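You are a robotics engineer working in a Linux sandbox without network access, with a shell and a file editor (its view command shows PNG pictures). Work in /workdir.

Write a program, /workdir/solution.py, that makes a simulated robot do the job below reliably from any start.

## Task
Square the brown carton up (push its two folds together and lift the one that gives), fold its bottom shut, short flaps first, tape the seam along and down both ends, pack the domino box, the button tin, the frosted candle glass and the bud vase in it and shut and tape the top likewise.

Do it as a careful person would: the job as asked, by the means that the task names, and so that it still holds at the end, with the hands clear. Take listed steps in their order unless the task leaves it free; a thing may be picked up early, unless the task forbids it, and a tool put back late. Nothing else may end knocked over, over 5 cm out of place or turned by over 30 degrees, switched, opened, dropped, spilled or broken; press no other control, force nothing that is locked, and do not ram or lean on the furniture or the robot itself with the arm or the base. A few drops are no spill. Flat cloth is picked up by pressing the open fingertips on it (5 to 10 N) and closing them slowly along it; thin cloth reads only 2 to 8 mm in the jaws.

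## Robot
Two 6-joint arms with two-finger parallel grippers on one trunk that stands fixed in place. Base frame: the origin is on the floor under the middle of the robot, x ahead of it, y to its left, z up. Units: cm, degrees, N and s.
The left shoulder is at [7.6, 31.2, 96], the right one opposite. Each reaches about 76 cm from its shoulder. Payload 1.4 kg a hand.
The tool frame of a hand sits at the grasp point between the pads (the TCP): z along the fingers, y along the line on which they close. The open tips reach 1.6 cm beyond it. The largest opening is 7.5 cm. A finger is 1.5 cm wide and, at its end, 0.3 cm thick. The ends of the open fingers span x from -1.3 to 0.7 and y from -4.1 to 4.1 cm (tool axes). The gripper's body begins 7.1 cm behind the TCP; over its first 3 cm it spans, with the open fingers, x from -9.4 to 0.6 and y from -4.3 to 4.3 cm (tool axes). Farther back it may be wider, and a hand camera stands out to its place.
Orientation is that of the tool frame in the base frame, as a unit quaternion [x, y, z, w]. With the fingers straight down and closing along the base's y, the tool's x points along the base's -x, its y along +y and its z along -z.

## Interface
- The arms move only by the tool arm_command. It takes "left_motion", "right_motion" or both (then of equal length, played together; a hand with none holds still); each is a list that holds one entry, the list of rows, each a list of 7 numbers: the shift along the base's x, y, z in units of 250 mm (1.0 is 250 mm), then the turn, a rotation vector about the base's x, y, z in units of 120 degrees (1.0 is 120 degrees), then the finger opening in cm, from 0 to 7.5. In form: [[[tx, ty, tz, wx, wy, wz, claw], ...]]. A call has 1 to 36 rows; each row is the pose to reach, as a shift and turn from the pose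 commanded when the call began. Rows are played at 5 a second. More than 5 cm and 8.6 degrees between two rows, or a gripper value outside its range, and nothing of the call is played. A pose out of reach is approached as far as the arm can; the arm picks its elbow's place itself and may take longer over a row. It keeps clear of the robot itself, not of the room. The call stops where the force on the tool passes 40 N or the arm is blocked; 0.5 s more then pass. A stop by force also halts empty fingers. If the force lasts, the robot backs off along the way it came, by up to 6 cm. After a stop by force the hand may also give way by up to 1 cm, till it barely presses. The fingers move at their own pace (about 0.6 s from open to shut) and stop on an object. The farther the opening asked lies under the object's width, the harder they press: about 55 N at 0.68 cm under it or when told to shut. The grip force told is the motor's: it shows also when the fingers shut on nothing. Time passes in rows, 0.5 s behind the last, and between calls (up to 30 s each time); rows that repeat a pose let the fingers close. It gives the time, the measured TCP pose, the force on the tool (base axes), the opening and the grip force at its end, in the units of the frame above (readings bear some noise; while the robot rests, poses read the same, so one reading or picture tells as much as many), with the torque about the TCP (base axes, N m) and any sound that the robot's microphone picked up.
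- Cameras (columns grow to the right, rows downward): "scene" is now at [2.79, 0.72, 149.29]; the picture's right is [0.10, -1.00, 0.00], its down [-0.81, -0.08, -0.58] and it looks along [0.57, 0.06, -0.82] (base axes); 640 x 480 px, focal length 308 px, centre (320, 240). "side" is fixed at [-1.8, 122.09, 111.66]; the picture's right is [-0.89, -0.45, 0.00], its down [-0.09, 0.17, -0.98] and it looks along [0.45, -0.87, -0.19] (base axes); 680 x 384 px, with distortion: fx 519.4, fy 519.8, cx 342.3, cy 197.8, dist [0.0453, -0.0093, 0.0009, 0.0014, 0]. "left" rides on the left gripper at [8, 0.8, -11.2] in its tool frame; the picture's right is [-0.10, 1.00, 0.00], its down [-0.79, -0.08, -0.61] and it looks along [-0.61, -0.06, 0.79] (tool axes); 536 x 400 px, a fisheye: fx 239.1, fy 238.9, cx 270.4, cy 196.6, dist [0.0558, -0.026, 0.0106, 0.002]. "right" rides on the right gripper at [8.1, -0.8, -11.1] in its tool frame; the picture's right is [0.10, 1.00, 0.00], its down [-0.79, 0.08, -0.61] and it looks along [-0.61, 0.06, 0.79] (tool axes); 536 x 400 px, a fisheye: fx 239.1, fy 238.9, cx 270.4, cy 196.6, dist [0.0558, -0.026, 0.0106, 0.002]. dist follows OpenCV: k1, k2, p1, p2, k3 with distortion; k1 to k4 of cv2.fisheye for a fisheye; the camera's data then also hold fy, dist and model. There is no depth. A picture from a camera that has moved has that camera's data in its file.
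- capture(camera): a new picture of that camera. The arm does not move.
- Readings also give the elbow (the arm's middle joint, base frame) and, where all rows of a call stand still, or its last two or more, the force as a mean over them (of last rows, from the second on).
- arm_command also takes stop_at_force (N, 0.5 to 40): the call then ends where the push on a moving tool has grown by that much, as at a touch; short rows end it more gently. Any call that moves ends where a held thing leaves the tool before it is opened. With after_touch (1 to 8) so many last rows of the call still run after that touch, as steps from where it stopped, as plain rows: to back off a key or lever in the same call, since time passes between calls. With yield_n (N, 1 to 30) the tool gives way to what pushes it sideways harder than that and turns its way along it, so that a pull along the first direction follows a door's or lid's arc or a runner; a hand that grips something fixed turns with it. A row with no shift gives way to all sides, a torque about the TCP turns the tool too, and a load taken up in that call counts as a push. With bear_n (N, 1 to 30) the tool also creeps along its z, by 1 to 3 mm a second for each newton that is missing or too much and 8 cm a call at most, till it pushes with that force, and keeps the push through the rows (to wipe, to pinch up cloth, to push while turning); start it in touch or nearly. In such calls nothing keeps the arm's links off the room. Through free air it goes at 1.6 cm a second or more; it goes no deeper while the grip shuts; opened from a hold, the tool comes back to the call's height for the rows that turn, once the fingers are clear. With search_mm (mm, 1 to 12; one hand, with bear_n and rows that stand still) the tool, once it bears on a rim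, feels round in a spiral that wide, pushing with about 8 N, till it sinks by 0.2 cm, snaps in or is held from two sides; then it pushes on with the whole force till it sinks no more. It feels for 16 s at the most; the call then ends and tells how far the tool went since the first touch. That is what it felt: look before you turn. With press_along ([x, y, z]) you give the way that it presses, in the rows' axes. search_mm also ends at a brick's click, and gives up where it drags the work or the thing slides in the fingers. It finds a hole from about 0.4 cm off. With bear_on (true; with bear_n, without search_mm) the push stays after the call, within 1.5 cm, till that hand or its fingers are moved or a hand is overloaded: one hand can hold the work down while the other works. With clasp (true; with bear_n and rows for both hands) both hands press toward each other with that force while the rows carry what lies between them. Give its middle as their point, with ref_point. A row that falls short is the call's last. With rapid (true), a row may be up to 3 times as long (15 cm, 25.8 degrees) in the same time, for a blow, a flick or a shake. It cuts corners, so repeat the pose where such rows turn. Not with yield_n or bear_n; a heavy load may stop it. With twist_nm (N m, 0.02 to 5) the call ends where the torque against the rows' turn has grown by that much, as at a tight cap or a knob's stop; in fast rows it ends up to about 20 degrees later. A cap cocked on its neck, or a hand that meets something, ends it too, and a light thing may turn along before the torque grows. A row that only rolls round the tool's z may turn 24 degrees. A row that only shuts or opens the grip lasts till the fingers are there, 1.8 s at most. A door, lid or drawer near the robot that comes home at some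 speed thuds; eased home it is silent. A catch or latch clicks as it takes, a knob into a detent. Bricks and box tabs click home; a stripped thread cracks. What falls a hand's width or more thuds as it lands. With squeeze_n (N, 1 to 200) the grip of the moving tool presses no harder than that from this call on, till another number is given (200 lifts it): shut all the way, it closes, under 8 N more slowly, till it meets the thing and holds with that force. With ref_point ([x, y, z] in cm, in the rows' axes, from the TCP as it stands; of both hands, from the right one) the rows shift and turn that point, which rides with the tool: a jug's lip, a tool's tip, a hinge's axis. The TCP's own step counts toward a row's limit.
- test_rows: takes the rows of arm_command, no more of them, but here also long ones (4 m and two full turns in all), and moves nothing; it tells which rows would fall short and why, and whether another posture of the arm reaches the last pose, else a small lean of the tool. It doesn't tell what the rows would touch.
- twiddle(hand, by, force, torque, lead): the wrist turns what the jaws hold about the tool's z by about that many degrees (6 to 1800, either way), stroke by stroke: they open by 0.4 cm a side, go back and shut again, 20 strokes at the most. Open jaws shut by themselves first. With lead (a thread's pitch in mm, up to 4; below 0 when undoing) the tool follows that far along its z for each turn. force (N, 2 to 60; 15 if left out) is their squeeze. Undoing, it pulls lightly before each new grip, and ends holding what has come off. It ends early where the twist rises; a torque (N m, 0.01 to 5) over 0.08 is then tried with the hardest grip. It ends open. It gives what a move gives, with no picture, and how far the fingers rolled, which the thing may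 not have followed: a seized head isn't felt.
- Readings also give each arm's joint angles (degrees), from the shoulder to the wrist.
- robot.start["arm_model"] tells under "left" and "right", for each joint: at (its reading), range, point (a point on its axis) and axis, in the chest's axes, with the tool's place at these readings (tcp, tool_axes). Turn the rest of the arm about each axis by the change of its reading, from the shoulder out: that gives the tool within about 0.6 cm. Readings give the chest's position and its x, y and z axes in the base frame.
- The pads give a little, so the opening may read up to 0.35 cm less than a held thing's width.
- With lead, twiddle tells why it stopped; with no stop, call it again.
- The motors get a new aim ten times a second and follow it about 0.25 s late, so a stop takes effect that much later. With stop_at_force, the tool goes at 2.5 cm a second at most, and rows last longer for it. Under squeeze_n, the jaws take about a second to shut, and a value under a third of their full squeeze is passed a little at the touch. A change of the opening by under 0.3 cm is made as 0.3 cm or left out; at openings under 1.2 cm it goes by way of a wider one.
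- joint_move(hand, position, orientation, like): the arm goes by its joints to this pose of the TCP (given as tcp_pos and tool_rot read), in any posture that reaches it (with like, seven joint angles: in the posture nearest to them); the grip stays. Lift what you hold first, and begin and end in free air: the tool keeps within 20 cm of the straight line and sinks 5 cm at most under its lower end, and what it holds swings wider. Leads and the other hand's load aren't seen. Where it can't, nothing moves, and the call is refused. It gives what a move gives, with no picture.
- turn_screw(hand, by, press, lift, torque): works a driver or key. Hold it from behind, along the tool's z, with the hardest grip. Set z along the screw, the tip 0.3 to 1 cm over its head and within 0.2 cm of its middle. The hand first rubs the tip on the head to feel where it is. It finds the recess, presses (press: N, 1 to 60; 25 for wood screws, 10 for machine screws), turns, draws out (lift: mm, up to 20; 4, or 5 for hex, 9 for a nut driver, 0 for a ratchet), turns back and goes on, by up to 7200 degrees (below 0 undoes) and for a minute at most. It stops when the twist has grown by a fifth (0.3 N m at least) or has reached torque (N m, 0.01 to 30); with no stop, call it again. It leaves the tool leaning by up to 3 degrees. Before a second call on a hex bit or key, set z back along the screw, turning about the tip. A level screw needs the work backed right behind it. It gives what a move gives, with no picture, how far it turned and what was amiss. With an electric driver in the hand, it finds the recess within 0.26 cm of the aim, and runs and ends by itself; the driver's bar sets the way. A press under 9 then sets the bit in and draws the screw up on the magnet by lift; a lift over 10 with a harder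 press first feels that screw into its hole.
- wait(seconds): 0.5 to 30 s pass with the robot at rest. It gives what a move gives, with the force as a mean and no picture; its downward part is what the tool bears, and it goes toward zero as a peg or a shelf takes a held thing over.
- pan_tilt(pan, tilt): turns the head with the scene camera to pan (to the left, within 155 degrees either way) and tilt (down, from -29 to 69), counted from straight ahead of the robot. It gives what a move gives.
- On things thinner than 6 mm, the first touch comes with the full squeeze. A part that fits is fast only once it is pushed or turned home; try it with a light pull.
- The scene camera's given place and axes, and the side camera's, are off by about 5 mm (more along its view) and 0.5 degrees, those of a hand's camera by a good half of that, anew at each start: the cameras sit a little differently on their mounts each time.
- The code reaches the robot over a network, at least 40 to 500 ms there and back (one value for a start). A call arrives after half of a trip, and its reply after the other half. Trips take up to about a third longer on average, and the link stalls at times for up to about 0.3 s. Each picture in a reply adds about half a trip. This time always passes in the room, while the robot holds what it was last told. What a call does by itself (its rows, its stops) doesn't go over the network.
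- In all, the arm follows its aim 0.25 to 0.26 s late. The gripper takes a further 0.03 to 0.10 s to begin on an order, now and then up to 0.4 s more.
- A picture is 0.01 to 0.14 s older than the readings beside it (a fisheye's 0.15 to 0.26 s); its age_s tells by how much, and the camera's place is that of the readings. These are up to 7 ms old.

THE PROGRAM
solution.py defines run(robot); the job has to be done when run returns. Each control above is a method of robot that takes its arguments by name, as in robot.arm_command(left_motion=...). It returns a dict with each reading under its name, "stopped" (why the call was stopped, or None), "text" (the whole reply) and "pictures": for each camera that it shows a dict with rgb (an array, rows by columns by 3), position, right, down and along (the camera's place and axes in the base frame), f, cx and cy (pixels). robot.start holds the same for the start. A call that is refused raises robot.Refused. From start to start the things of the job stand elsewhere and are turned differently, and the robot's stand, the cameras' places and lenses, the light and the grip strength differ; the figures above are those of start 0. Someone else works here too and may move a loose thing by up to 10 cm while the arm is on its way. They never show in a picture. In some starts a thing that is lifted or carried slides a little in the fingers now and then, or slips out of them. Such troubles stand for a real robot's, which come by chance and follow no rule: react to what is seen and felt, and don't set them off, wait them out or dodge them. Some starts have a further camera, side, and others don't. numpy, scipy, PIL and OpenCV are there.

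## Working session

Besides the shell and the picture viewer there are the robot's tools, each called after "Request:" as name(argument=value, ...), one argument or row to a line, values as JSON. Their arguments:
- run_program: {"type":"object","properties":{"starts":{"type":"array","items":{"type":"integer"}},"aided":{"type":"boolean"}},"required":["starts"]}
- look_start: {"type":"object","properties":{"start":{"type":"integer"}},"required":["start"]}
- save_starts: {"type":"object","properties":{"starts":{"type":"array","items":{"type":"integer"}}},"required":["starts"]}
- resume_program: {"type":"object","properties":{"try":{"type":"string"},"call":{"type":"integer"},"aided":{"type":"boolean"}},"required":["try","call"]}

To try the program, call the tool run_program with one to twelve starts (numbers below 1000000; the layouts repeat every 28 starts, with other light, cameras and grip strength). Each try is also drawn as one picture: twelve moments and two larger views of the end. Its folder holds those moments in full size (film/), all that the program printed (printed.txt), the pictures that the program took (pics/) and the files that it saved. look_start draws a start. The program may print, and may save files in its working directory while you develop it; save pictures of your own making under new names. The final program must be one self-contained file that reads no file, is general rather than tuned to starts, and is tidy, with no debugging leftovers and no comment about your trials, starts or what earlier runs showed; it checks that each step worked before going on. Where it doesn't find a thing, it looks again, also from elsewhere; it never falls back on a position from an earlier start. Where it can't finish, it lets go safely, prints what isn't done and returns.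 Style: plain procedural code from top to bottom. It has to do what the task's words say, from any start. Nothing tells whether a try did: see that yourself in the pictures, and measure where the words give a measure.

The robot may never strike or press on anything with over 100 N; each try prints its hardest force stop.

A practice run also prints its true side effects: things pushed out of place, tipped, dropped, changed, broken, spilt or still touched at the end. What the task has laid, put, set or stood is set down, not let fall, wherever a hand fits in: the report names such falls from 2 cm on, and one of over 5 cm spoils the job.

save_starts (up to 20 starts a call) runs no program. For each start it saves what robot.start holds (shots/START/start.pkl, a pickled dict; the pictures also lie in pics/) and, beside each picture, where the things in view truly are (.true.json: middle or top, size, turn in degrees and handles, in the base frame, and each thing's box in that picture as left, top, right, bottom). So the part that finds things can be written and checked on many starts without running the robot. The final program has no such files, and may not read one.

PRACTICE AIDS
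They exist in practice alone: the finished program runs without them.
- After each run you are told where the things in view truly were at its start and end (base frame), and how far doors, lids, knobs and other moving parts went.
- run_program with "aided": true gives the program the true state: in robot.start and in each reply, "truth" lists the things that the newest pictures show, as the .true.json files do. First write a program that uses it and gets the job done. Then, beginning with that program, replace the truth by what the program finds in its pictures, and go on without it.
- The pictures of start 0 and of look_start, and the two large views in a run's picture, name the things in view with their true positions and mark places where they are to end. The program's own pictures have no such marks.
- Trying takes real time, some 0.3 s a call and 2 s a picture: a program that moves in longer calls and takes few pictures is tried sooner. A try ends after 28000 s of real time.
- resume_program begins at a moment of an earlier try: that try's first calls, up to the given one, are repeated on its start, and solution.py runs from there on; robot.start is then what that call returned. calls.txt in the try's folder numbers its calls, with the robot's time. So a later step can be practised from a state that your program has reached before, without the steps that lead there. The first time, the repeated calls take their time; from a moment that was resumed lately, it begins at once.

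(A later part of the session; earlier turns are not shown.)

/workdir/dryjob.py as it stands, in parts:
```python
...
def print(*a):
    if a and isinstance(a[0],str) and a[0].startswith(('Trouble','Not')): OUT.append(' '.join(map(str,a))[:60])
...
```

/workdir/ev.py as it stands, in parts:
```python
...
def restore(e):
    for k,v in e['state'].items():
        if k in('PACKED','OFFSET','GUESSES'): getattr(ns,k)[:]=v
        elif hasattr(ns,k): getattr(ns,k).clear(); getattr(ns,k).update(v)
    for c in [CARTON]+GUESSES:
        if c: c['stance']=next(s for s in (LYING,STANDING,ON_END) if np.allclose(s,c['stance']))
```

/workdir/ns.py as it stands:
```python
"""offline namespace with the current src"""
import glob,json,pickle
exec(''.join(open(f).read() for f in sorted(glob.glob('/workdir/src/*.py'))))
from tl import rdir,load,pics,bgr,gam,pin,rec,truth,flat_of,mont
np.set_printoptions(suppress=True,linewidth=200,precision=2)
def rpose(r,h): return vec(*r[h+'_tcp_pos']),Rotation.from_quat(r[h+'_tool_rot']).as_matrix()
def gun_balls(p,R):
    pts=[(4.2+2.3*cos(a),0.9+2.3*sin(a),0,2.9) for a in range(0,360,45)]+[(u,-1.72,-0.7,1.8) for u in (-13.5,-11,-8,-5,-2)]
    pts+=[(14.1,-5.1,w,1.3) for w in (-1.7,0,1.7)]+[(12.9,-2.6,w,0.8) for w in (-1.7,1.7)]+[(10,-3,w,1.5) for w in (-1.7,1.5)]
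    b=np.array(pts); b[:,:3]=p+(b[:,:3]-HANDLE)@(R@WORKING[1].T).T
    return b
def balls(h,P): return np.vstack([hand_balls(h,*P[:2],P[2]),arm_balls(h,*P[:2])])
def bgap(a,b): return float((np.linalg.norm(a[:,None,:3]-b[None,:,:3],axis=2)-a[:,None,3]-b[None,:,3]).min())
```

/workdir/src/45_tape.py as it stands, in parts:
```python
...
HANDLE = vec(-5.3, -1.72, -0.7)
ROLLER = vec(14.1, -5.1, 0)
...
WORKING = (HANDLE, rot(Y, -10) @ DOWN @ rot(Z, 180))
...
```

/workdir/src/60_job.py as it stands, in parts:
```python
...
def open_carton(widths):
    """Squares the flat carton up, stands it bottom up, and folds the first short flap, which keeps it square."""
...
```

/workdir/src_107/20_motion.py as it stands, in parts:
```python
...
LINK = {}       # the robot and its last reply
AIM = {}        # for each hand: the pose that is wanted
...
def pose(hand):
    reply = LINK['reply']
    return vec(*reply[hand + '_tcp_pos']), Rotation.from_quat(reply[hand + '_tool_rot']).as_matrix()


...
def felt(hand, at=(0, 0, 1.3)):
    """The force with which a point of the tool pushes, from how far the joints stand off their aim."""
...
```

```bash
cd /workdir && grep -v '^#' runs/108_start14/log.txt | awk '/MARK 13/,0' | grep -v '^ROLL\|wall\|^    look\|^width\|^hand sees\|red tape' | cut -c1-200 | head -40; echo; grep -v '^#' runs/108_start8/log.txt | awk '/MARK 13/,0' | grep -v '^ROLL\|^    look\|^width\|^hand sees\|red tape' | cut -c1-200 | head -50
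```

```text
MARK 13 seal  255 t=458
    see 4145/0.97 (1) [46.5  0.9 86.6] turn 79.8 shear -2.0 flaps [47.0, 49.0, 89.0, 96.0] ERR [ 0.3 -0.2 -0.1] 0.6 max 0.7
MARK 13 seal  269 t=478
    see 4148/0.97 (1) [46.5  0.9 86.6] turn 79.9 shear -2.0 flaps [47.0, 49.0, 89.0, 96.0] ERR [ 0.3 -0.2 -0.1] 0.8 max 0.7
    see 4150/0.97 (1) [46.5  0.9 86.6] turn 79.8 shear -2.0 flaps [47.0, 49.0, 89.0, 96.0] ERR [ 0.3 -0.2 -0.1] 0.6 max 0.7
held 8.3 [46.4  0.9 79.2 -2.  90.  91.5 90.  90. ] [-0.1  0.  -0.6]
MARK aim 284 t=511
roller [-1.1  0.8] 6.8
MARK half 304 t=537
MARK 13 seal  335 t=603
    see 4016/0.98 3948/0.97 (2) [52.2 -2.5 86.6] turn 84.4 shear -2.0 flaps [90.0, 90.0, 90.0, 90.0]
tape 7998888888888888888888888888888888888888888458988
    body [52.  -2.2 86.6] long [0.99, -0.1, 0.0] across [0.14, 0.99, 0.0]
    body [51.5 -0.9 86.6] long [0.98, -0.21, 0.0] across [0.24, 0.97, 0.0]
    body [51.5 -0.9 86.6] long [0.98, -0.21, 0.0] across [0.25, 0.97, 0.0]
MARK 13 seal  342 t=620
    see 4027/0.97 4029/0.97 (2) [51.8 -0.9 86.6] turn 78.1 shear -2.0 flaps [90.0, 90.0, 90.0, 90.0]
tape 8998888888888888888888888888888888888888888557998
    body [51.5 -0.5 86.6] long [0.98, -0.21, 0.0] across [0.25, 0.97, 0.0]
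    body [51.5 -0.5 86.6] long [0.98, -0.2, 0.0] across [0.24, 0.97, 0.0]
    body [51.5 -0.6 86.6] long [0.98, -0.21, 0.0] across [0.24, 0.97, 0.0]
MARK 13 seal  349 t=638
    see 4026/0.97 4028/0.97 (2) [51.9 -0.6 86.6] turn 78.1 shear -2.0 flaps [90.0, 90.0, 90.0, 90.0]
tape 7998988888888888888888888888888888888988898568989
    body [51.5 -0.4 86.6] long [0.98, -0.21, 0.0] across [0.24, 0.97, 0.0]
    body [51.2 -0.6 86.6] long [0.98, -0.21, 0.0] across [0.24, 0.97, 0.0]
    body [51.2 -0.6 86.6] long [0.98, -0.21, 0.0] across [0.23, 0.97, 0.0]
MARK 13 seal  356 t=656
    see 4040/0.97 4045/0.97 (2) [51.6 -0.7 86.6] turn 78.1 shear -2.0 flaps [90.0, 90.0, 90.0, 90.0]
tape 8998888888888888888888888988889888888888889558989
    body [51.2 -0.4 86.6] long [0.98, -0.22, 0.0] across [0.25, 0.97, 0.0]
    body [51.2 -1.  86.6] long [0.97, -0.24, 0.0] across [0.27, 0.96, 0.0]
    body [51.2 -1.  86.6] long [0.97, -0.24, 0.0] across [0.27, 0.96, 0.0]
MARK 13 seal  363 t=675
    see 4070/0.97 4071/0.97 (2) [51.6 -1.  86.6] turn 76.2 shear -2.0 flaps [90.0, 90.0, 90.0, 90.0]
tape 8998888888888888888888888888888888888888889558989
    body [51.2 -0.6 86.6] long [0.97, -0.26, 0.0] across [0.29, 0.96, 0.0]
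    body [51.  -0.7 86.6] long [0.97, -0.23, 0.0] across [0.25, 0.97, 0.0]
    body [51.  -0.7 86.6] long [0.98, -0.22, 0.0] across [0.25, 0.97, 0.0]
MARK 13 seal  370 t=693

MARK 13 seal  251 t=482
    see 5618/0.97 (1) [46.7  0.2 86.6] turn 74.3 shear -2.0 flaps [49.0, 48.0, 88.0, 94.0] ERR [-0.  -0.2 -0. ] -0.1 max 0.4
     wall 87.4 bot 47 47 90 - [46.6  0.4 86.6] 72.2
MARK 13 seal  265 t=504
    see 5614/0.97 (1) [46.7  0.2 86.6] turn 74.7 shear -2.0 flaps [49.0, 48.0, 88.0, 94.0] ERR [-0.  -0.2 -0. ] 0.3 max 0.4
     wall 87.4 bot 47 47 90 - [46.6  0.4 86.6] 72.2
    see 5624/0.97 (1) [46.7  0.2 86.6] turn 74.9 shear -2.0 flaps [49.0, 48.0, 88.0, 94.0] ERR [-0.1 -0.2  0. ] 0.5 max 0.4
     wall 87.4 bot - 47 90 - [46.6  0.4 86.6] 72.2
     wall 88.4 bot 89 90 91 93 [46.5  0.4 86.6] 73.0
held 9.5 [46.6  0.2 74.1 -2.  90.  90.  90.  90. ] [-0.1  0.  -0.8]
MARK aim 280 t=539
roller [-0.3  0.2] 7.6
MARK half 300 t=567
     wall 88.4 bot 90 90 91 - [46.6  0.6 86.6] 73.3
     wall 88.3 bot 90 90 91 - [46.6  0.6 86.6] 73.3
     wall 88.3 bot 90 90 91 - [47.  -0.2 86.6] 76.9
MARK 13 seal  328 t=633
    see 5678/0.99 5548/0.98 (2) [46.9 -0.4 86.6] turn 77.9 shear -2.0 flaps [90.0, 90.0, 90.0, 90.0] ERR [-0.1 -0.2 -0. ] -0.6 max 0.4
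     wall 88.3 bot 90 90 91 - [47.  -0.2 86.6] 76.9
tape 9988889988888888888888888888888788899889998999989
MARK 14 turn_over  330 t=633
    see 5670/0.99 (1) [46.9 -0.4 86.6] turn 77.9 shear -2.0 flaps [90.0, 90.0, 90.0, 90.0] ERR [-0.1 -0.2 -0. ] -0.6 max 0.4
     wall 88.3 bot 90 90 91 - [47.  -0.2 86.6] 76.9
    body [47.  -0.1 86.6] long [0.98, -0.21, 0.0] across [0.23, 0.97, 0.0]
    body [45.8 -2.  86.6] long [1.0, -0.02, 0.0] across [0.05, 1.0, 0.0]
    body [45.8 -2.  86.6] long [1.0, -0.02, 0.0] across [0.05, 1.0, 0.0]
MARK 14 turn_over  337 t=652
    see 5796/0.98 5798/0.98 (2) [45.7 -2.3 86.6] turn 88.4 shear -2.0 flaps [90.0, 90.0, 90.0, 90.0] ERR [-0.2 -0.3 -0. ] -0.8 max 0.5
     wall 88.3 bot 90 - 91 - [45.8 -2.  86.6] 87.4
    body [45.8 -1.9 86.6] long [1.0, -0.02, 0.0] across [0.05, 1.0, 0.0]
    body [45.8 -2.  86.6] long [1.0, -0.02, 0.0] across [0.05, 1.0, 0.0]
    body [45.8 -2.  86.6] long [1.0, -0.02, 0.0] across [0.05, 1.0, 0.0]
MARK 14 turn_over  344 t=670
    see 5840/0.99 5839/0.99 (2) [45.7 -2.2 86.6] turn 88.9 shear -2.0 flaps [89.0, 90.0, 90.0, 90.0] ERR [-0.1 -0.3 -0. ] -0.4 max 0.5
     wall 88.3 bot 90 - 91 - [45.8 -2.  86.6] 87.4
    body [45.7 -2.  86.6] long [1.0, -0.0, 0.0] across [0.04, 1.0, 0.0]
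    body [45.8 -2.1 86.6] long [1.0, -0.02, 0.0] across [0.05, 1.0, 0.0]
    body [45.8 -2.1 86.6] long [1.0, -0.02, 0.0] across [0.05, 1.0, 0.0]
MARK 14 turn_over  351 t=688
    see 5790/0.98 5790/0.98 (2) [45.7 -2.3 86.6] turn 88.8 shear -2.0 flaps [89.0, 90.0, 90.0, 90.0] ERR [-0.2 -0.2 -0. ] -0.9 max 0.5
     wall 88.3 bot 90 - 91 -
    body [45.8 -2.1 86.6] long [1.0, -0.01, 0.0] across [0.05, 1.0, 0.0]
    body [45.8 -2.1 86.6] long [1.0, -0.02, 0.0] across [0.05, 1.0, 0.0]
    body [45.8 -2.1 86.6] long [1.0, -0.02, 0.0] across [0.05, 1.0, 0.0]
MARK 14 turn_over  358 t=707
    see 5781/0.98 5784/0.99 (2) [45.8 -2.2 86.6] turn 88.9 shear -2.0 flaps [89.0, 90.0, 90.0, 90.0] ERR [-0.2 -0.3 -0. ] -0.3 max 0.5
     wall 88.3 bot 90 - 91 - [45.9 -2.  86.6] 87.4
    body [45.9 -1.9 86.6] long [1.0, -0.01, 0.0] across [0.03, 1.0, 0.0]
    body [45.9 -1.9 86.6] long [1.0, -0.02, 0.0] across [0.04, 1.0, 0.0]
    body [45.9 -1.9 86.6] long [1.0, -0.02, 0.0] across [0.05, 1.0, 0.0]
```

```bash
cd /workdir && sed -n '/MARK 14 turn_over  337/,/MARK 14 turn_over  344/p' runs/108_start8/log.txt | grep '^#' | cut -c1-240;  sed -n '/MARK 13 seal  342/,/MARK 13 seal  349/p' runs/108_start14/log.txt | grep '^#' | cut -c1-240; ./py roll.py 108_start14 285 330 | cut -c1-150
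```

```text
#338 capture scene
#339 t=658 | L [46.3  9.6 90.8] e[ 0.3  0.3 -0. ] r[0. 1. 0.] F[ 1. -1. -1.] g6.01 | R [ 44.8 -14.   90.5] e[-0.6 -0.  -0.3] r[-0.  1. -0.] F[ 1. -0.  1.] g5.98  
#340 t=660 | L [46.2  6.7 91.3] e[ 0.5  1.7 -0.3] r[3. 2. 2.] F[ 1. -4. -1.] g6.01 | R [ 45.7 -11.1  91.1] e[ 0.3 -1.4 -0.4] r[-3.  0. -2.] F[-0.  3. -0.] g5.98  
#341 t=662 | L [48.7  6.5 91.1] e[ 0.1  1.9 -0.5] r[4. 2. 2.] F[ 1. -4. -1.] g6.01 | R [ 47.9 -11.2  90.8] e[-0.2 -1.5 -0.7] r[-3.  1. -1.] F[0. 3. 0.] g5.98  
#342 t=665 | L [ 49.5  10.5 104.3] e[ 0.6 -0.1  0.5] r[-1. -0.  0.] F[ 1. -0. -1.] g6.01 | R [ 48.  -15.7 104.1] e[ 0.1 -0.   0.3] r[-0. -0.  0.] F[ 0.  0. -1.] g5.98  
#343 t=669 | L [ 30.2  42.2 106.2] e[0.2 0.2 0.2] r[-1. -0.  1.] F[-0.  1. -1.] g7.50 | R [ 30.2 -41.9 106.1] e[0.2 0.1 0.1] r[-0. -0.  1.] F[-0.  0. -1.] g7.47  
#344 t=670 | L [ 30.2  42.2 106.2] e[0.2 0.2 0.2] r[-1. -0.  1.] F[-0.  1. -1.] g7.50 | R [ 30.1 -42.  106.1] e[0.1 0.  0.1] r[-0. -0. -0.] F[ 0.  0. -0.] g7.47  
#343 capture scene
#344 capture scene
#345 t=626 | L [54.9 10.4 90.2] e[ 0.8 -0.2 -0.6] r[ 0. -1.  0.] F[-1.  1.  2.] g6.00 | R [ 49.7 -12.2  90. ] e[ 0.3  0.1 -0.8] r[ 0.  0. -0.] F[-1. -2.  3.] g6.00  
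#346 t=628 | L [54.   7.6 91.8] e[1.2 1.7 0.4] r[ 3. -2.  2.] F[-1. -4. -2.] g6.00 | R [50.2 -9.6 90.9] e[ 0.1 -1.7 -0.8] r[-3.  1. -2.] F[0. 3. 0.] g6.00  
#347 t=631 | L [48.6  8.6 90.7] e[ 1.   1.6 -0.7] r[ 3. -1.  1.] F[-1. -3.  1.] g6.00 | R [44.  -8.4 91.1] e[-0.3 -1.2 -0.8] r[-2.  2. -1.] F[1. 2. 0.] g6.00  
#348 t=634 | L [ 48.8  13.  104.2] e[-0.1  0.2  0.3] r[ 0.  0. -0.] F[ 1. -1. -1.] g6.00 | R [ 42.9 -12.7 103.7] e[ 0.1  0.1 -0.1] r[-0. -0.  0.] F[-0. -0.  1.] g6.00  
#349 t=638 | L [ 30.4  42.  106.2] e[ 0.4 -0.   0.1] r[ 0. -1. -1.] F[-0. -0. -0.] g7.50 | R [ 29.8 -41.9 105.8] e[-0.2  0.1 -0.2] r[ 0.  1. -0.] F[0. 0. 1.] g7.50  
285 [-15. 7. 82. 0. 0.] -> [ 0.3 -15.2 8.1]  TRUE [  1.3 -15.    7.7] w [-1.  1.] tilt 81 [' [-0.2 -0.8  1.3]'] 
286 [-14.5 0.4 84. 0. 0. ] -> [ 0.1 -15.2 1.5]  TRUE [  1.4 -15.    1.1] w [2. 2.] tilt 82 [' [-0.2 -0.8  1.3]'] 
287 [-14.5 -0.8 84. 0. 0. ] -> [ -0. -15. -0.2]  TRUE [  1.  -14.8  -0.9] w [-1.  3.] tilt 83 [' [-0.2 -0.8  1.3]'] 
288 [-12.6 -0.8 84. 7. 0. ] -> [ -0.5 -11.5 -0.7]  TRUE [  0.6 -12.5  -1.2] w [1. 2.] tilt 84 [' [-0.2 -0.8  1.3]'] 
289 [-12.6 0.4 84. 7. 0. ] -> [ -0.5 -11.5 0.6]  TRUE [  0.6 -12.5   0.2] w [1. 2.] tilt 84 ['rip [-0.2 -0.8  1.3]'] 
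290 [-12.6 1.6 84. 7. 0. ] -> [ -0.4 -11.4 1.5]  TRUE [  0.6 -12.5   1.1] w [1. 2.] tilt 85 [' [-0.2 -0.8  1.3]'] 
291 [-12.6 2.3 84. 7. 0. ] -> [ -0.4 -11.4 2.2]  TRUE [  0.2 -12.6   1.8] w [-3.  3.] tilt 84 ['rip [-0.2 -0.8  1.3]'] 
292 [-12.6 3. 84. 7. 0. ] -> [ -0.3 -11.4 2.8]  TRUE [  0.5 -12.5   2.4] w [0. 3.] tilt 84 [' [-0.2 -0.8  1.3]'] 
293 [-12.6 3.7 84. 7. 0. ] -> [ -0.1 -11.4 3.5]  TRUE [  0.7 -12.5   3.1] w [0. 3.] tilt 84 [' [-0.2 -0.8  1.3]'] 
294 [-12.6 4.4 84. 7. 0. ] -> [ 0. -11.4 4.1]  TRUE [  0.7 -12.4   3.7] w [0. 3.] tilt 84 ['rip [-0.2 -0.8  1.3]'] 
295 [-12.6 4.4 83. 1.5 0. ] -> [ 0.3 -12.2 4.2]  TRUE [  1.4 -12.5   3.6] w [0. 2.] tilt 84 [' [-0.2 -0.8  1.3]'] 
296 [-12.6 5.2 83. 1.5 0. ] -> [ 0.4 -12.3 5.2]  TRUE [  1.3 -12.6   4.8] w [0. 2.] tilt 83 [' [-0.2 -0.7  1.3]'] 
297 [-12.6 6. 83. 1.5 0. ] -> [ 0.3 -12.2 6.7]  TRUE [  1.3 -12.4   6.2] w [0. 2.] tilt 83 [' [-0.2 -0.7  1.3]'] 
298 [-10.2 6.9 80. 0. 0.5] -> [ 0.7 -11.2 7.6]  TRUE [  1.9 -11.    7.1] w [1. 1.] tilt 78 [' [-0.2 -0.7  1.3]'] 
299 [-10.2 6.9 80. 0. 0.5] -> [ 0.4 -10.9 7.1]  TRUE [  1.2 -11.    6.5] w [-1.  2.] tilt 78 [' [-0.2 -0.7  1.3]'] 
300 [-10.2 6.9 80. 0. 0.5] -> [ 0.2 -10.5 7.1]  TRUE [  1.  -10.4   6.5] w [0. 2.] tilt 78 [' [-0.2 -0.7  1.3]'] 
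301 [-10.2 6.7 77. 0. 4. ] -> [-0.2 -9.9 7. ]  TRUE [ 0.5 -9.9  6.5] w [-0.  2.] tilt 76 [' [-0.2 -0.7  1.3]'] 
302 [-10. 6.7 75. 0. 8. ] -> [-0.6 -9.3 6.8]  TRUE [ 0.3 -9.4  6.5] w [0. 2.] tilt 75 ['rip [-0.2 -0.7  1.3]'] 
303 [-6.5 6.7 73. 0. 9. ] -> [-0.1 -6.9 6.8]  TRUE [ 0.4 -7.4  6.5] w [2. 2.] tilt 71 ['rip [-0.2 -0.7  1.3]'] 
304 [-3. 6.7 72. 0. 9. ] -> [-0.2 -3. 6.7]  TRUE [ 0.2 -3.3  6.5] w [0. 2.] tilt 71 ['rip [-0.2 -0.7  1.3]'] 
308 [ 3. 6.7 55. 0. 9. ] -> [-0.2 3.4 6.5]  TRUE [-0.1  2.8  6.5] w [2. 2.] tilt 54 ['rip, rip [ 0.  -0.8  1.5]'] 
309 [ 7. 6.7 46. 0. 9. ] -> [-0.2 7.1 6.5]  TRUE [-0.5  6.4  6.5] w [2. 2.] tilt 44 ['rip [ 0.1 -0.8  1.5]'] 
310 [10.2 6.7 41. 0. 8. ] -> [-0.1 10.3 6.6]  TRUE [-0.4  9.7  6.5] w [2. 2.] tilt 39 ['rip [ 0.1 -0.8  1.5]'] 
311 [11. 6.7 40. 0. 3. ] -> [ 0.4 11.6 6.8]  TRUE [-0.1 11.5  6.4] w [1. 2.] tilt 39 [' [ 0.1 -0.9  1.5]'] 
312 [14.2 6.9 38. 0. 0. ] -> [ 1. 14.4 8.2]  TRUE [ 0.5 14.2  7.7] w [ 0. -0.] tilt 35 [' [ 0.1 -0.9  1.5]'] 
313 [14.2 3.8 38. 0. 0. ] -> [ 0.2 14.1 5.1]  TRUE [-0.3 13.9  4.6] w [ 1. -0.] tilt 35 [' [ 0.1 -0.9  1.5]'] 
314 [13.4 3.4 38. 0. 0. ] -> [ 0.2 13.3 3.8]  TRUE [-0.4 13.1  3.5] w [ 2. -0.] tilt 35 [' [ 0.1 -0.9  1.5]'] 
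315 [12.6 3.3 38. -3. 0. ] -> [ 0.2 12.4 4.2]  TRUE [ 0.1 12.5  3.8] w [ 1. -1.] tilt 34 ['rip [ 0.1 -0.9  1.5]'] 
316 [12.6 3.3 38. -7. 0. ] -> [-0.6 11.4 3.6]  TRUE [ 2.6 12.8  2.9] w [11.  1.] tilt 34 [' [ 0.1 -0.9  1.5]'] 
317 [12.6 1.5 41. -7. 0. ] -> [-2.1 8.3 3.5]  TRUE [ 2.5 13.   2.9] w [17. -0.] tilt 33 [' [ 0.1 -0.9  1.5]'] 
318 [12.6 0.2 41. -7. 0. ] -> [-1.4 8.3 1.6]  TRUE [ 3.  12.8  1.2] w [16. -0.] tilt 32 [' [ 0.1 -0.9  1.5]'] 
319 [12.6 0.2 41. -7. 0. ] -> [-1.1 8.1 1.7]  TRUE [ 2.8 12.9  1.2] w [16. -0.] tilt 32 [' [ 0.1 -0.9  1.5]'] 
320 [12.6 0.2 41. -7. 0. ] -> [-0.7 8. 1.7]  TRUE [ 3.3 13.1  1.1] w [16. -0.] tilt 33 [' [ 0.1 -0.9  1.5]'] 
321 [12.6 0.3 46. -6. 0. ] -> [0.5 7.5 2.8]  TRUE [ 4.  12.9  2.3] w [14. -2.] tilt 36 [' [ 0.1 -0.9  1.5]'] 
322 [12.6 0.3 51. -6. 0. ] -> [0.7 7.1 2.5]  TRUE [ 4. 13.  2.] w [13. -2.] tilt 41 [' [ 0.1 -0.9  1.5]'] 
323 [12.6 0.3 55. -6. 0. ] -> [0.9 6.6 2.9]  TRUE [ 3.9 12.8  2.4] w [13. -3.] tilt 44 [' [ 0.1 -0.9  1.5]'] 
```

```bash
cd /workdir && for r in 108_start14 108_start8 107_start31 107_start5; do echo $r; awk '/MARK half/{c++} c==1' runs/$r/log.txt | grep '^#' | sed -n '3p' | cut -c1-200;  awk '/MARK half/{c++} c==1' runs/$r/log.txt | grep '^#' | sed -n '11,14p' | cut -c1-200; done; cat > t1.py <<'EOF'
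from ev import *
seen=set()
for e in rec('108_start14'):
    n=e['n']
    if 305<=n<=326 and n not in seen:
        seen.add(n); T=e['truth']; restore(e); LINK['reply']=e['r']; AIM.update(e['aim'])
        print(n,pose('left')[0],felt('left').round(0),e['r']['left_force'],felt('right',WORKING[1].T@(ROLLER-HANDLE)).round(0),[ (k[13:],T[k]['centre']) for k in e['fresh'] if k.startswith('brown carton')][:2])
EOF
./py t1.py | cut -c1-220
```

```text
108_start14
#307 t=546 | L [50.1  7.4 93.2] e[ 2.8 -4.4  8.7] r[-17. -11.  -1.] F[ -1.   1. -21.] g6.04  ['heard: rip']
#315 t=560 | R [ 20.8   7.6 105.2] e[-1.1  0.7  1.5] r[3. 1. 3.] F[ 4.  3. -2.] g2.17  ['heard: rip']
#316 t=562 | R [ 21.5   7.3 104.2] e[-2.1  1.4  0.6] r[3. 3. 6.] F[ 5. -1. -0.] g2.17  
#317 t=562 | R [ 24.4   6.3 103.8] e[-0.1  0.3  1.3] r[ 2. -0.  1.] F[ 1. -0. -1.] g2.17  
#318 t=564 | R [ 24.5   7.1 102. ] e[-0.2  0.3  1.2] r[ 2. -0.  1.] F[ 1. -0. -1.] g2.17  
108_start8
#303 t=577 | L [50.4  6.6 92.9] e[ 2.3 -4.1  8.5] r[-16.  -8.  -1.] F[  0.   1. -21.] g6.01  ['heard: rip']
#311 t=592 | R [ 21.6   8.6 104.9] e[-1.3  1.1  1.4] r[3. 1. 3.] F[ 3. -0. -1.] g2.18  ['heard: rip']
#312 t=593 | R [ 21.9   8.2 104.5] e[-2.6  2.   1.1] r[5. 5. 7.] F[ 6. -1. -1.] g2.18  ['heard: rip']
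#313 t=594 | R [ 22.5   8.1 103.5] e[-2.9  2.1  1.1] r[5. 4. 7.] F[ 8.  1. -1.] g2.18  
#314 t=596 | R [ 22.5   8.1 101.7] e[-2.9  2.1  0.9] r[4. 4. 8.] F[ 7. -0. -1.] g2.18  
107_start31
#275 t=472 | L [52.4  1.2 93.6] e[ 3.9 -5.  10.7] r[-18. -13.  -0.] F[  0.  -0. -22.] g5.95  
#283 t=486 | R [ 23.    2.9 105.4] e[-1.4  1.2  1.3] r[3. 1. 4.] F[ 4.  0. -1.] g2.18  ['heard: rip']
#284 t=487 | R [ 23.2   2.7 105.4] e[-2.7  2.2  1. ] r[5. 4. 8.] F[ 6. -2. -1.] g2.18  
#285 t=488 | R [ 23.8   2.4 103.7] e[-3.   2.4  0.6] r[4. 5. 9.] F[ 7. -2. -0.] g2.18  
#286 t=489 | R [ 23.8   2.1 102. ] e[-2.9  2.2  0.4] r[4. 5. 8.] F[ 7. -2. -0.] g2.18  ['heard: rip']
107_start5
#271 t=506 | L [48.8  5.5 92.8] e[ 0.6 -3.9  8.6] r[-15.  -4.   1.] F[  1.   0. -21.] g5.98  
#279 t=521 | R [ 22.8   7.2 104. ] e[-1.   1.   1.1] r[3. 1. 2.] F[ 2. -0. -1.] g2.18  
#280 t=522 | R [ 23.    7.1 104. ] e[-2.5  2.3  1.1] r[6. 4. 7.] F[ 6. -2. -1.] g2.18  ['heard: rip']
#281 t=523 | R [ 23.7   6.9 103.3] e[-2.6  2.2  1.6] r[7. 4. 7.] F[ 9.  2. -2.] g2.18  
#282 t=524 | R [ 23.6   6.8 101.1] e[-2.7  2.3  1.2] r[6. 4. 7.] F[ 8.  0. -1.] g2.18  Traceback (most recent call last):
  File "/workdir/t1.py", line 7, in <module>
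    print(n,pose('left')[0],felt('left').round(0),e['r']['left_force'],felt('right',WORKING[1].T@(ROLLER-HANDLE)).round(0),[ (k[13:],T[k]['centre']) for k in e['fresh'] if k.startswith('brown carton')][:2])
                                                                                                                                     ~~~~^^^^^^^^^^
KeyError: 'centre'
```

```bash
cd /workdir && sed -i "s/if k.startswith('brown carton')/if k.startswith('brown carton') and 'centre' in T[k]/" t1.py && ./py t1.py | cut -c1-200
```

```text
305 [37.94  3.1  96.28] [-1. -0.  0.] [0.1, -0.3, -2.7] [ 0.  1. -9.] [('', [44.4, -6.5, 86.6]), ('left bottom flap', [38.8, 2.2, 91.2])]
306 [51.53 14.29 97.39] [-1.  1.  1.] [-6.5, -0.6, -2.3] [ 1.  1. -9.] [('', [44.4, -6.5, 86.6]), ('back bottom flap', [47.0, 4.7, 91.7])]
307 [50.06  7.41 93.22] [ -1.   1. -21.] [-3.2, 0.8, 20.8] [  1.   1. -10.] [('', [44.4, -6.6, 86.6]), ('back bottom flap', [47.0, 4.7, 91.7])]
308 [50.09  7.41 93.21] [ -1.   1. -21.] [-3.5, 0.9, 21.2] [ 0.  0. -9.] [('', [44.4, -6.5, 86.6]), ('back bottom flap', [47.0, 4.7, 91.7])]
309 [50.1   7.41 93.21] [ -1.   1. -21.] [-1.5, 1.0, 20.7] [ 0.  0. -9.] [('', [44.4, -6.5, 86.6]), ('back bottom flap', [47.0, 4.7, 91.7])]
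310 [50.1   7.41 93.21] [ -1.   1. -21.] [-2.3, 1.1, 21.4] [ 0.  0. -8.] [('', [44.4, -6.5, 86.6]), ('back bottom flap', [47.0, 4.7, 91.7])]
311 [50.11  7.41 93.21] [ -1.   1. -21.] [-2.4, 0.4, 20.6] [ 2.  2. -4.] [('', [44.4, -6.5, 86.6]), ('back bottom flap', [47.0, 4.7, 91.7])]
312 [50.11  7.4  93.21] [ -1.   1. -21.] [-1.4, 0.5, 21.2] [-1. -1. -1.] [('', [44.4, -6.5, 86.6]), ('back bottom flap', [47.0, 4.7, 91.7])]
313 [50.28  7.38 93.23] [ -1.   1. -20.] [-2.5, 1.6, 21.1] [ 2.  1. -2.] [('', [44.4, -6.5, 86.6]), ('back bottom flap', [47.0, 4.7, 91.7])]
314 [50.29  7.38 93.22] [ -1.   1. -20.] [-2.4, 1.4, 20.1] [ 0.  0. -1.] [('', [44.4, -6.5, 86.6]), ('back bottom flap', [47.0, 4.7, 91.7])]
315 [50.29  7.39 93.22] [ -1.   1. -20.] [-2.6, -0.1, 20.6] [ 6.  2. -3.] [('', [44.4, -6.6, 86.6]), ('back bottom flap', [47.0, 4.7, 91.7])]
316 [50.31  7.41 93.18] [ -1.   1. -20.] [-2.7, 0.9, 20.5] [ 6. -1. -1.] [('', [46.7, -8.4, 86.9]), ('back bottom flap', [47.5, 3.2, 91.7])]
317 [46.15 11.82 82.81] [2. 2. 5.] [1.6, 0.5, -0.2] [ 1. -0. -1.] [('', [49.9, -10.3, 86.6]), ('back wall', [50.6, 5.0, 86.6])]
318 [46.03 12.15 82.78] [2. 1. 5.] [0.4, -0.3, -1.8] [ 1. -0. -1.] [('', [50.0, -10.3, 86.6]), ('back wall', [50.9, 5.1, 86.6])]
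319 [46.04 12.15 82.78] [2. 1. 5.] [-0.2, -0.2, -0.8] [ 2.  0. -2.] [('', [50.1, -10.2, 86.6]), ('back wall', [51.2, 5.1, 86.6])]
320 [46.04 12.15 82.79] [2. 1. 5.] [-0.2, 0.2, -1.3] [ 2.  0. -2.] [('', [50.2, -10.2, 86.6]), ('back wall', [51.3, 5.1, 86.6])]
321 [46.05 12.15 82.8 ] [2. 1. 5.] [-0.1, 0.8, -1.0] [ 2.  1. -2.] [('', [50.5, -10.1, 86.6]), ('back wall', [52.0, 5.2, 86.6])]
322 [46.05 12.15 82.81] [2. 1. 5.] [-0.3, 0.0, -1.8] [-1. -0. -1.] [('', [50.6, -10.0, 86.6]), ('back wall', [52.4, 5.2, 86.6])]
323 [46.06 12.15 82.82] [2. 1. 5.] [0.0, 0.6, -1.1] [-1. -0. -1.] [('', [50.9, -10.0, 86.6]), ('back wall', [52.9, 5.3, 86.6])]
324 [46.06 12.12 82.85] [2. 1. 5.] [0.5, 0.7, -0.6] [-1. -1. -0.] [('', [50.9, -10.0, 86.6]), ('back wall', [52.9, 5.3, 86.6])]
325 [46.07 12.12 82.87] [2. 1. 5.] [-0.1, 0.8, -0.3] [ 2.  2. -3.] [('', [50.9, -10.0, 86.6]), ('back wall', [52.9, 5.3, 86.6])]
326 [ 49.9   10.48 101.64] [ 0. -0. -0.] [0.5, 0.6, -2.2] [ 1.  0. -2.] [('', [50.9, -10.0, 86.6]), ('back bottom flap', [52.6, 1.5, 91.7])]
```

```bash
cd /workdir && grep -h 'hand sees' runs/108_start14/log.txt runs/108_start8/log.txt | cut -c1-100 | tr '\n' ';'; echo; grep -v '^#' runs/108_start8/log.txt | awk '/MARK 10/,/MARK 12/' | grep -v '^    look' | cut -c1-150 | tail -n +14 | head -75
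```

```text
hand sees tape gun 7.2 [ 0.6 -0.2] 0.0;hand sees button tin 7.2 [ 0.3 -0.7] -11.2;hand sees bud vase 7.4 [3.5 1.6] 0.0;hand sees bud vase 8.7 [1.9 0.3] 0.0;hand sees frosted candle glass 6.3 [2.  1.4] 0.0;hand sees frosted candle glass 1.5 [3.  2.4] 0.0;hand sees frosted candle glass 1.5 [3.7 3. ] 0.0;hand sees tape gun 7.2 [ 0.5 -0.4] 0.0;hand sees tape gun 4.8 [ 0.2 -1. ] 0.0;hand sees tape gun 4.7 [ 0.  -1.1] 0.8;hand sees tape gun 7.2 [0.6 0. ] 0.0;hand sees tape gun 8.2 [1.1 0.4] 0.0;hand sees frosted candle glass 5.1 [1.3 1.2] 0.0;hand sees bud vase 6.4 [0.3 1.2] 0.0;hand sees button tin 6.6 [1.  1.2] 0.0;hand sees tape gun 8.0 [1.1 0.3] 0.0;hand sees tape gun 5.0 [ 0.8 -0.6] -1.5;hand sees tape gun 7.8 [1.1 0.8] 0.0;
     wall 40.8 bot 0 1 0 0 [41.  -4.  86.9] -47.7
     wall 40.3 bot 0 0 -0 0 [41.1 -3.9 86.9] -47.9
     wall 43.7 bot -3 -1 -0 0 [42.  -1.5 87.1] -45.3
     wall 47.2 bot -4 -2 -0 0 [41.4 -1.7 87. ] -41.8
     wall 127.5 bot 1 1 -0 0 [42.2 -1.4 86.8] 38.1
     wall 81.8 bot 2 -3 -0 0 [41.5 -0.5 87.1] -6.3
     wall 76.6 bot 1 -3 -0 0 [41.6  0.2 87.1] -10.9
MARK bent 125 t=256
     wall 89.1 bot 1 -5 1 0 [41.8 -2.2 87. ] 1.5
     wall 90.2 bot 1 -6 49 0 [42.1 -2.9 86.9] 1.5
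     wall 82.0 bot -1 -7 22 0 [42.  -1.9 86.8] -6.4
     wall 85.1 bot -1 -3 27 0 [42.  -2.2 86.8] -3.4
    push 22.0 2.7 5.7 0.0
     wall 87.1 bot -1 -4 37 0 [42.  -2.5 86.8] -1.5
    push 35.3 2.6 5.6 0.0
     wall 87.6 bot -1 -3 46 0 [42.  -2.5 86.8] -1.1
    push 44.5 2.9 5.6 0.0
     wall 87.7 bot -1 -3 50 0 [42.1 -2.5 86.8] -1.1
    push 49.2 3.9 5.6 0.0
     wall 87.5 bot -1 -3 52 0 [42.5 -2.5 86.8] -1.1
    push 51.7 5.1 5.6 0.0
     wall 86.5 bot -1 -3 56 0 [42.6 -2.4 86.7] -2.2
    push 54.8 6.3 5.4 0.0
     wall 86.5 bot -1 -3 56 0 [42.7 -2.4 86.7] -2.2
    push 55.6 7.7 5.4 0.0
     wall 86.5 bot -1 -3 57 0 [42.8 -2.4 86.7] -2.2
    push 57.4 9.1 5.3 0.0
     wall 86.5 bot -1 -3 58 0 [42.8 -2.4 86.7] -2.2
    push 57.9 10.6 5.3 0.1
     wall 86.4 bot -1 -3 59 0 [42.8 -2.5 86.7] -2.6
    push 59.8 11.9 5.3 0.1
     wall 86.2 bot -2 -3 62 0 [42.9 -2.4 86.6] -3.0
    push 62.9 13.0 5.2 0.2
     wall 86.2 bot -2 -3 64 0 [42.9 -2.4 86.6] -3.0
    push 64.0 14.4 5.1 0.4
     wall 86.2 bot -2 -3 64 0 [42.9 -2.4 86.6] -3.0
    push 65.2 15.8 5.1 0.6
IN open_carton:1561
Trouble: a flap is stuck
MARK 10 open_carton  147 t=296
    see 8568/0.98 8889/0.99 8603/0.97 (4) [43.1 -3.7 86.6] turn -1.7 shear -5.8 flaps [-2.0, -2.0, 36.0, 1.0] ERR [ 0.2 -0.3 -0. ] -0.2 max 0.5
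     wall 83.8 bot -2 -5 35 0
     wall 83.5 bot -2 0 35 0 [43.2 -3.4 86.7] -7.9
     wall 90.1 bot -1 -9 -1 0 [42.4 -3.4 86.7] 0.0
     wall 89.7 bot -1 -9 47 0 [42.4 -3.3 86.7] -0.4
     wall 78.2 bot -2 -8 19 0 [42.1 -1.5 86.7] -11.3
     wall 82.5 bot -2 -6 28 0 [42.2 -2.1 86.8] -7.5
    push 23.8 2.5 5.9 0.0
     wall 86.7 bot -2 -6 35 0 [42.1 -2.7 86.8] -3.7
    push 35.6 2.5 6.0 0.0
     wall 87.6 bot -2 -6 44 0 [42.1 -2.9 86.7] -2.6
    push 45.7 2.8 6.0 0.0
     wall 87.8 bot -2 -6 51 0 [42.1 -2.9 86.7] -2.6
    push 52.3 3.5 6.0 0.0
     wall 87.8 bot -2 -6 58 0 [42.2 -2.9 86.7] -2.6
    push 58.4 4.2 5.9 0.0
     wall 87.6 bot -2 -6 62 0 [42.2 -2.9 86.8] -2.6
    push 61.9 5.3 5.9 0.0
     wall 86.6 bot -2 -5 65 0 [42.5 -2.7 86.8] -3.7
    push 64.2 6.6 5.9 0.0
     wall 86.6 bot -2 -5 65 0 [42.6 -2.7 86.8] -3.7
    push 64.7 8.1 5.9 0.0
     wall 86.6 bot -2 -5 65 0 [42.6 -2.7 86.7] -3.7
    push 65.4 9.6 5.8 0.0
     wall 86.6 bot -2 -5 65 0 [42.6 -2.7 86.7] -3.7
    push 66.0 11.1 5.8 0.0
     wall 86.6 bot -2 -5 66 0 [42.6 -2.7 86.7] -3.7
    push 67.2 12.5 5.7 0.0
     wall 86.7 bot -2 -5 68 0 [42.6 -2.7 86.7] -3.7
    push 68.7 13.8 5.6 0.0
     wall 87.1 bot -2 -6 77 0 [42.6 -2.7 86.7] -3.7
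    push 75.2 14.5 5.4 0.0
     wall 86.9 bot -1 -6 71 0 [42.4 -2.4 86.7] -3.7
     wall 86.7 bot -2 -6 129 0 [42.5 -2.3 86.6] -3.7
     wall 87.1 bot -2 -6 76 0 [42.5 -2.3 86.6] -3.3
```

```bash
cd /workdir && cat > t2.py <<'EOF'
import re,glob,os
for d in sorted(glob.glob('runs/*_start*')):
    r=os.path.basename(d)
    if int(r.split('_')[0])<84 or not os.path.exists(d+'/log.txt'): continue
    L=open(d+'/log.txt').read()
    for seg in re.findall(r'MARK \d+ open_carton.*?(?=MARK \d|\Z)',L,re.S):
        P=re.findall(r'wall ([\d.]+) bot[^\n]*\n(?:#[^\n]*\n)*\s+push ([-\d.]+) ([\d.]+)',seg)
        if P: print(r,' '.join('%.0f/%.1f/%s'%(float(a),float(f),w) for w,a,f in P[1:])[:230])
EOF
python t2.py
```

```text
102_start30 39/2.1/90.7 48/2.5/92.2 54/3.2/93.0 62/3.8/93.2 71/4.1/92.8 85/4.0/90.1
102_start5 26/3.7/87.0 35/4.2/87.3 37/5.4/87.6 42/6.4/87.8 44/7.7/87.9 50/8.5/87.8 58/9.0/87.5 64/9.7/86.8 101/6.6/87.3
105_start31 38/2.2/89.9 46/2.7/94.2 52/3.5/95.2 54/4.9/95.3 58/5.9/95.3 64/6.6/94.0 69/7.6/91.5 86/6.9/87.4
105_start40 30/3.3/88.3 35/4.2/88.4 42/4.9/88.4 46/5.9/88.5 49/7.1/88.4 54/7.9/86.8 58/9.0/86.3 63/9.9/86.5 67/11.0/86.6 68/12.4/86.6 69/13.8/86.7 73/14.9/86.6
105_start44 35/2.6/90.9 46/2.8/91.8 52/3.5/93.7 54/4.8/94.3 58/5.9/93.6 61/7.0/92.7 80/6.2/88.9
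105_start5 28/3.5/87.8 35/4.1/88.1 41/5.0/88.7 43/6.3/88.9 48/7.1/88.8 52/8.2/88.5 58/8.9/87.3 83/7.2/87.4
107_start31 38/2.3/91.5 46/2.7/93.5 52/3.5/94.6 54/4.9/94.8 57/6.0/94.9 60/7.2/94.8 67/7.8/93.8 88/6.7/87.4
107_start5 28/3.5/85.0 35/4.1/85.5 38/5.4/85.6 41/6.5/85.8 45/7.6/85.9 49/8.6/86.1 54/9.5/86.3 59/10.4/86.4 61/11.7/86.5 73/11.7/87.0
108_start14 38/2.2/93.1 47/2.6/94.6 52/3.5/94.9 54/4.8/95.1 56/6.1/95.1 62/6.9/94.3 78/6.4/92.4
108_start8 35/2.6/87.1 44/2.9/87.6 49/3.9/87.7 52/5.1/87.5 55/6.3/86.5 56/7.7/86.5 57/9.1/86.5 58/10.6/86.5 60/11.9/86.4 63/13.0/86.2 64/14.4/86.2 65/15.8/86.2
108_start8 36/2.5/86.7 46/2.8/87.6 52/3.5/87.8 58/4.2/87.8 62/5.3/87.6 64/6.6/86.6 65/8.1/86.6 65/9.6/86.6 66/11.1/86.6 67/12.5/86.6 69/13.8/86.7 75/14.5/87.1
```

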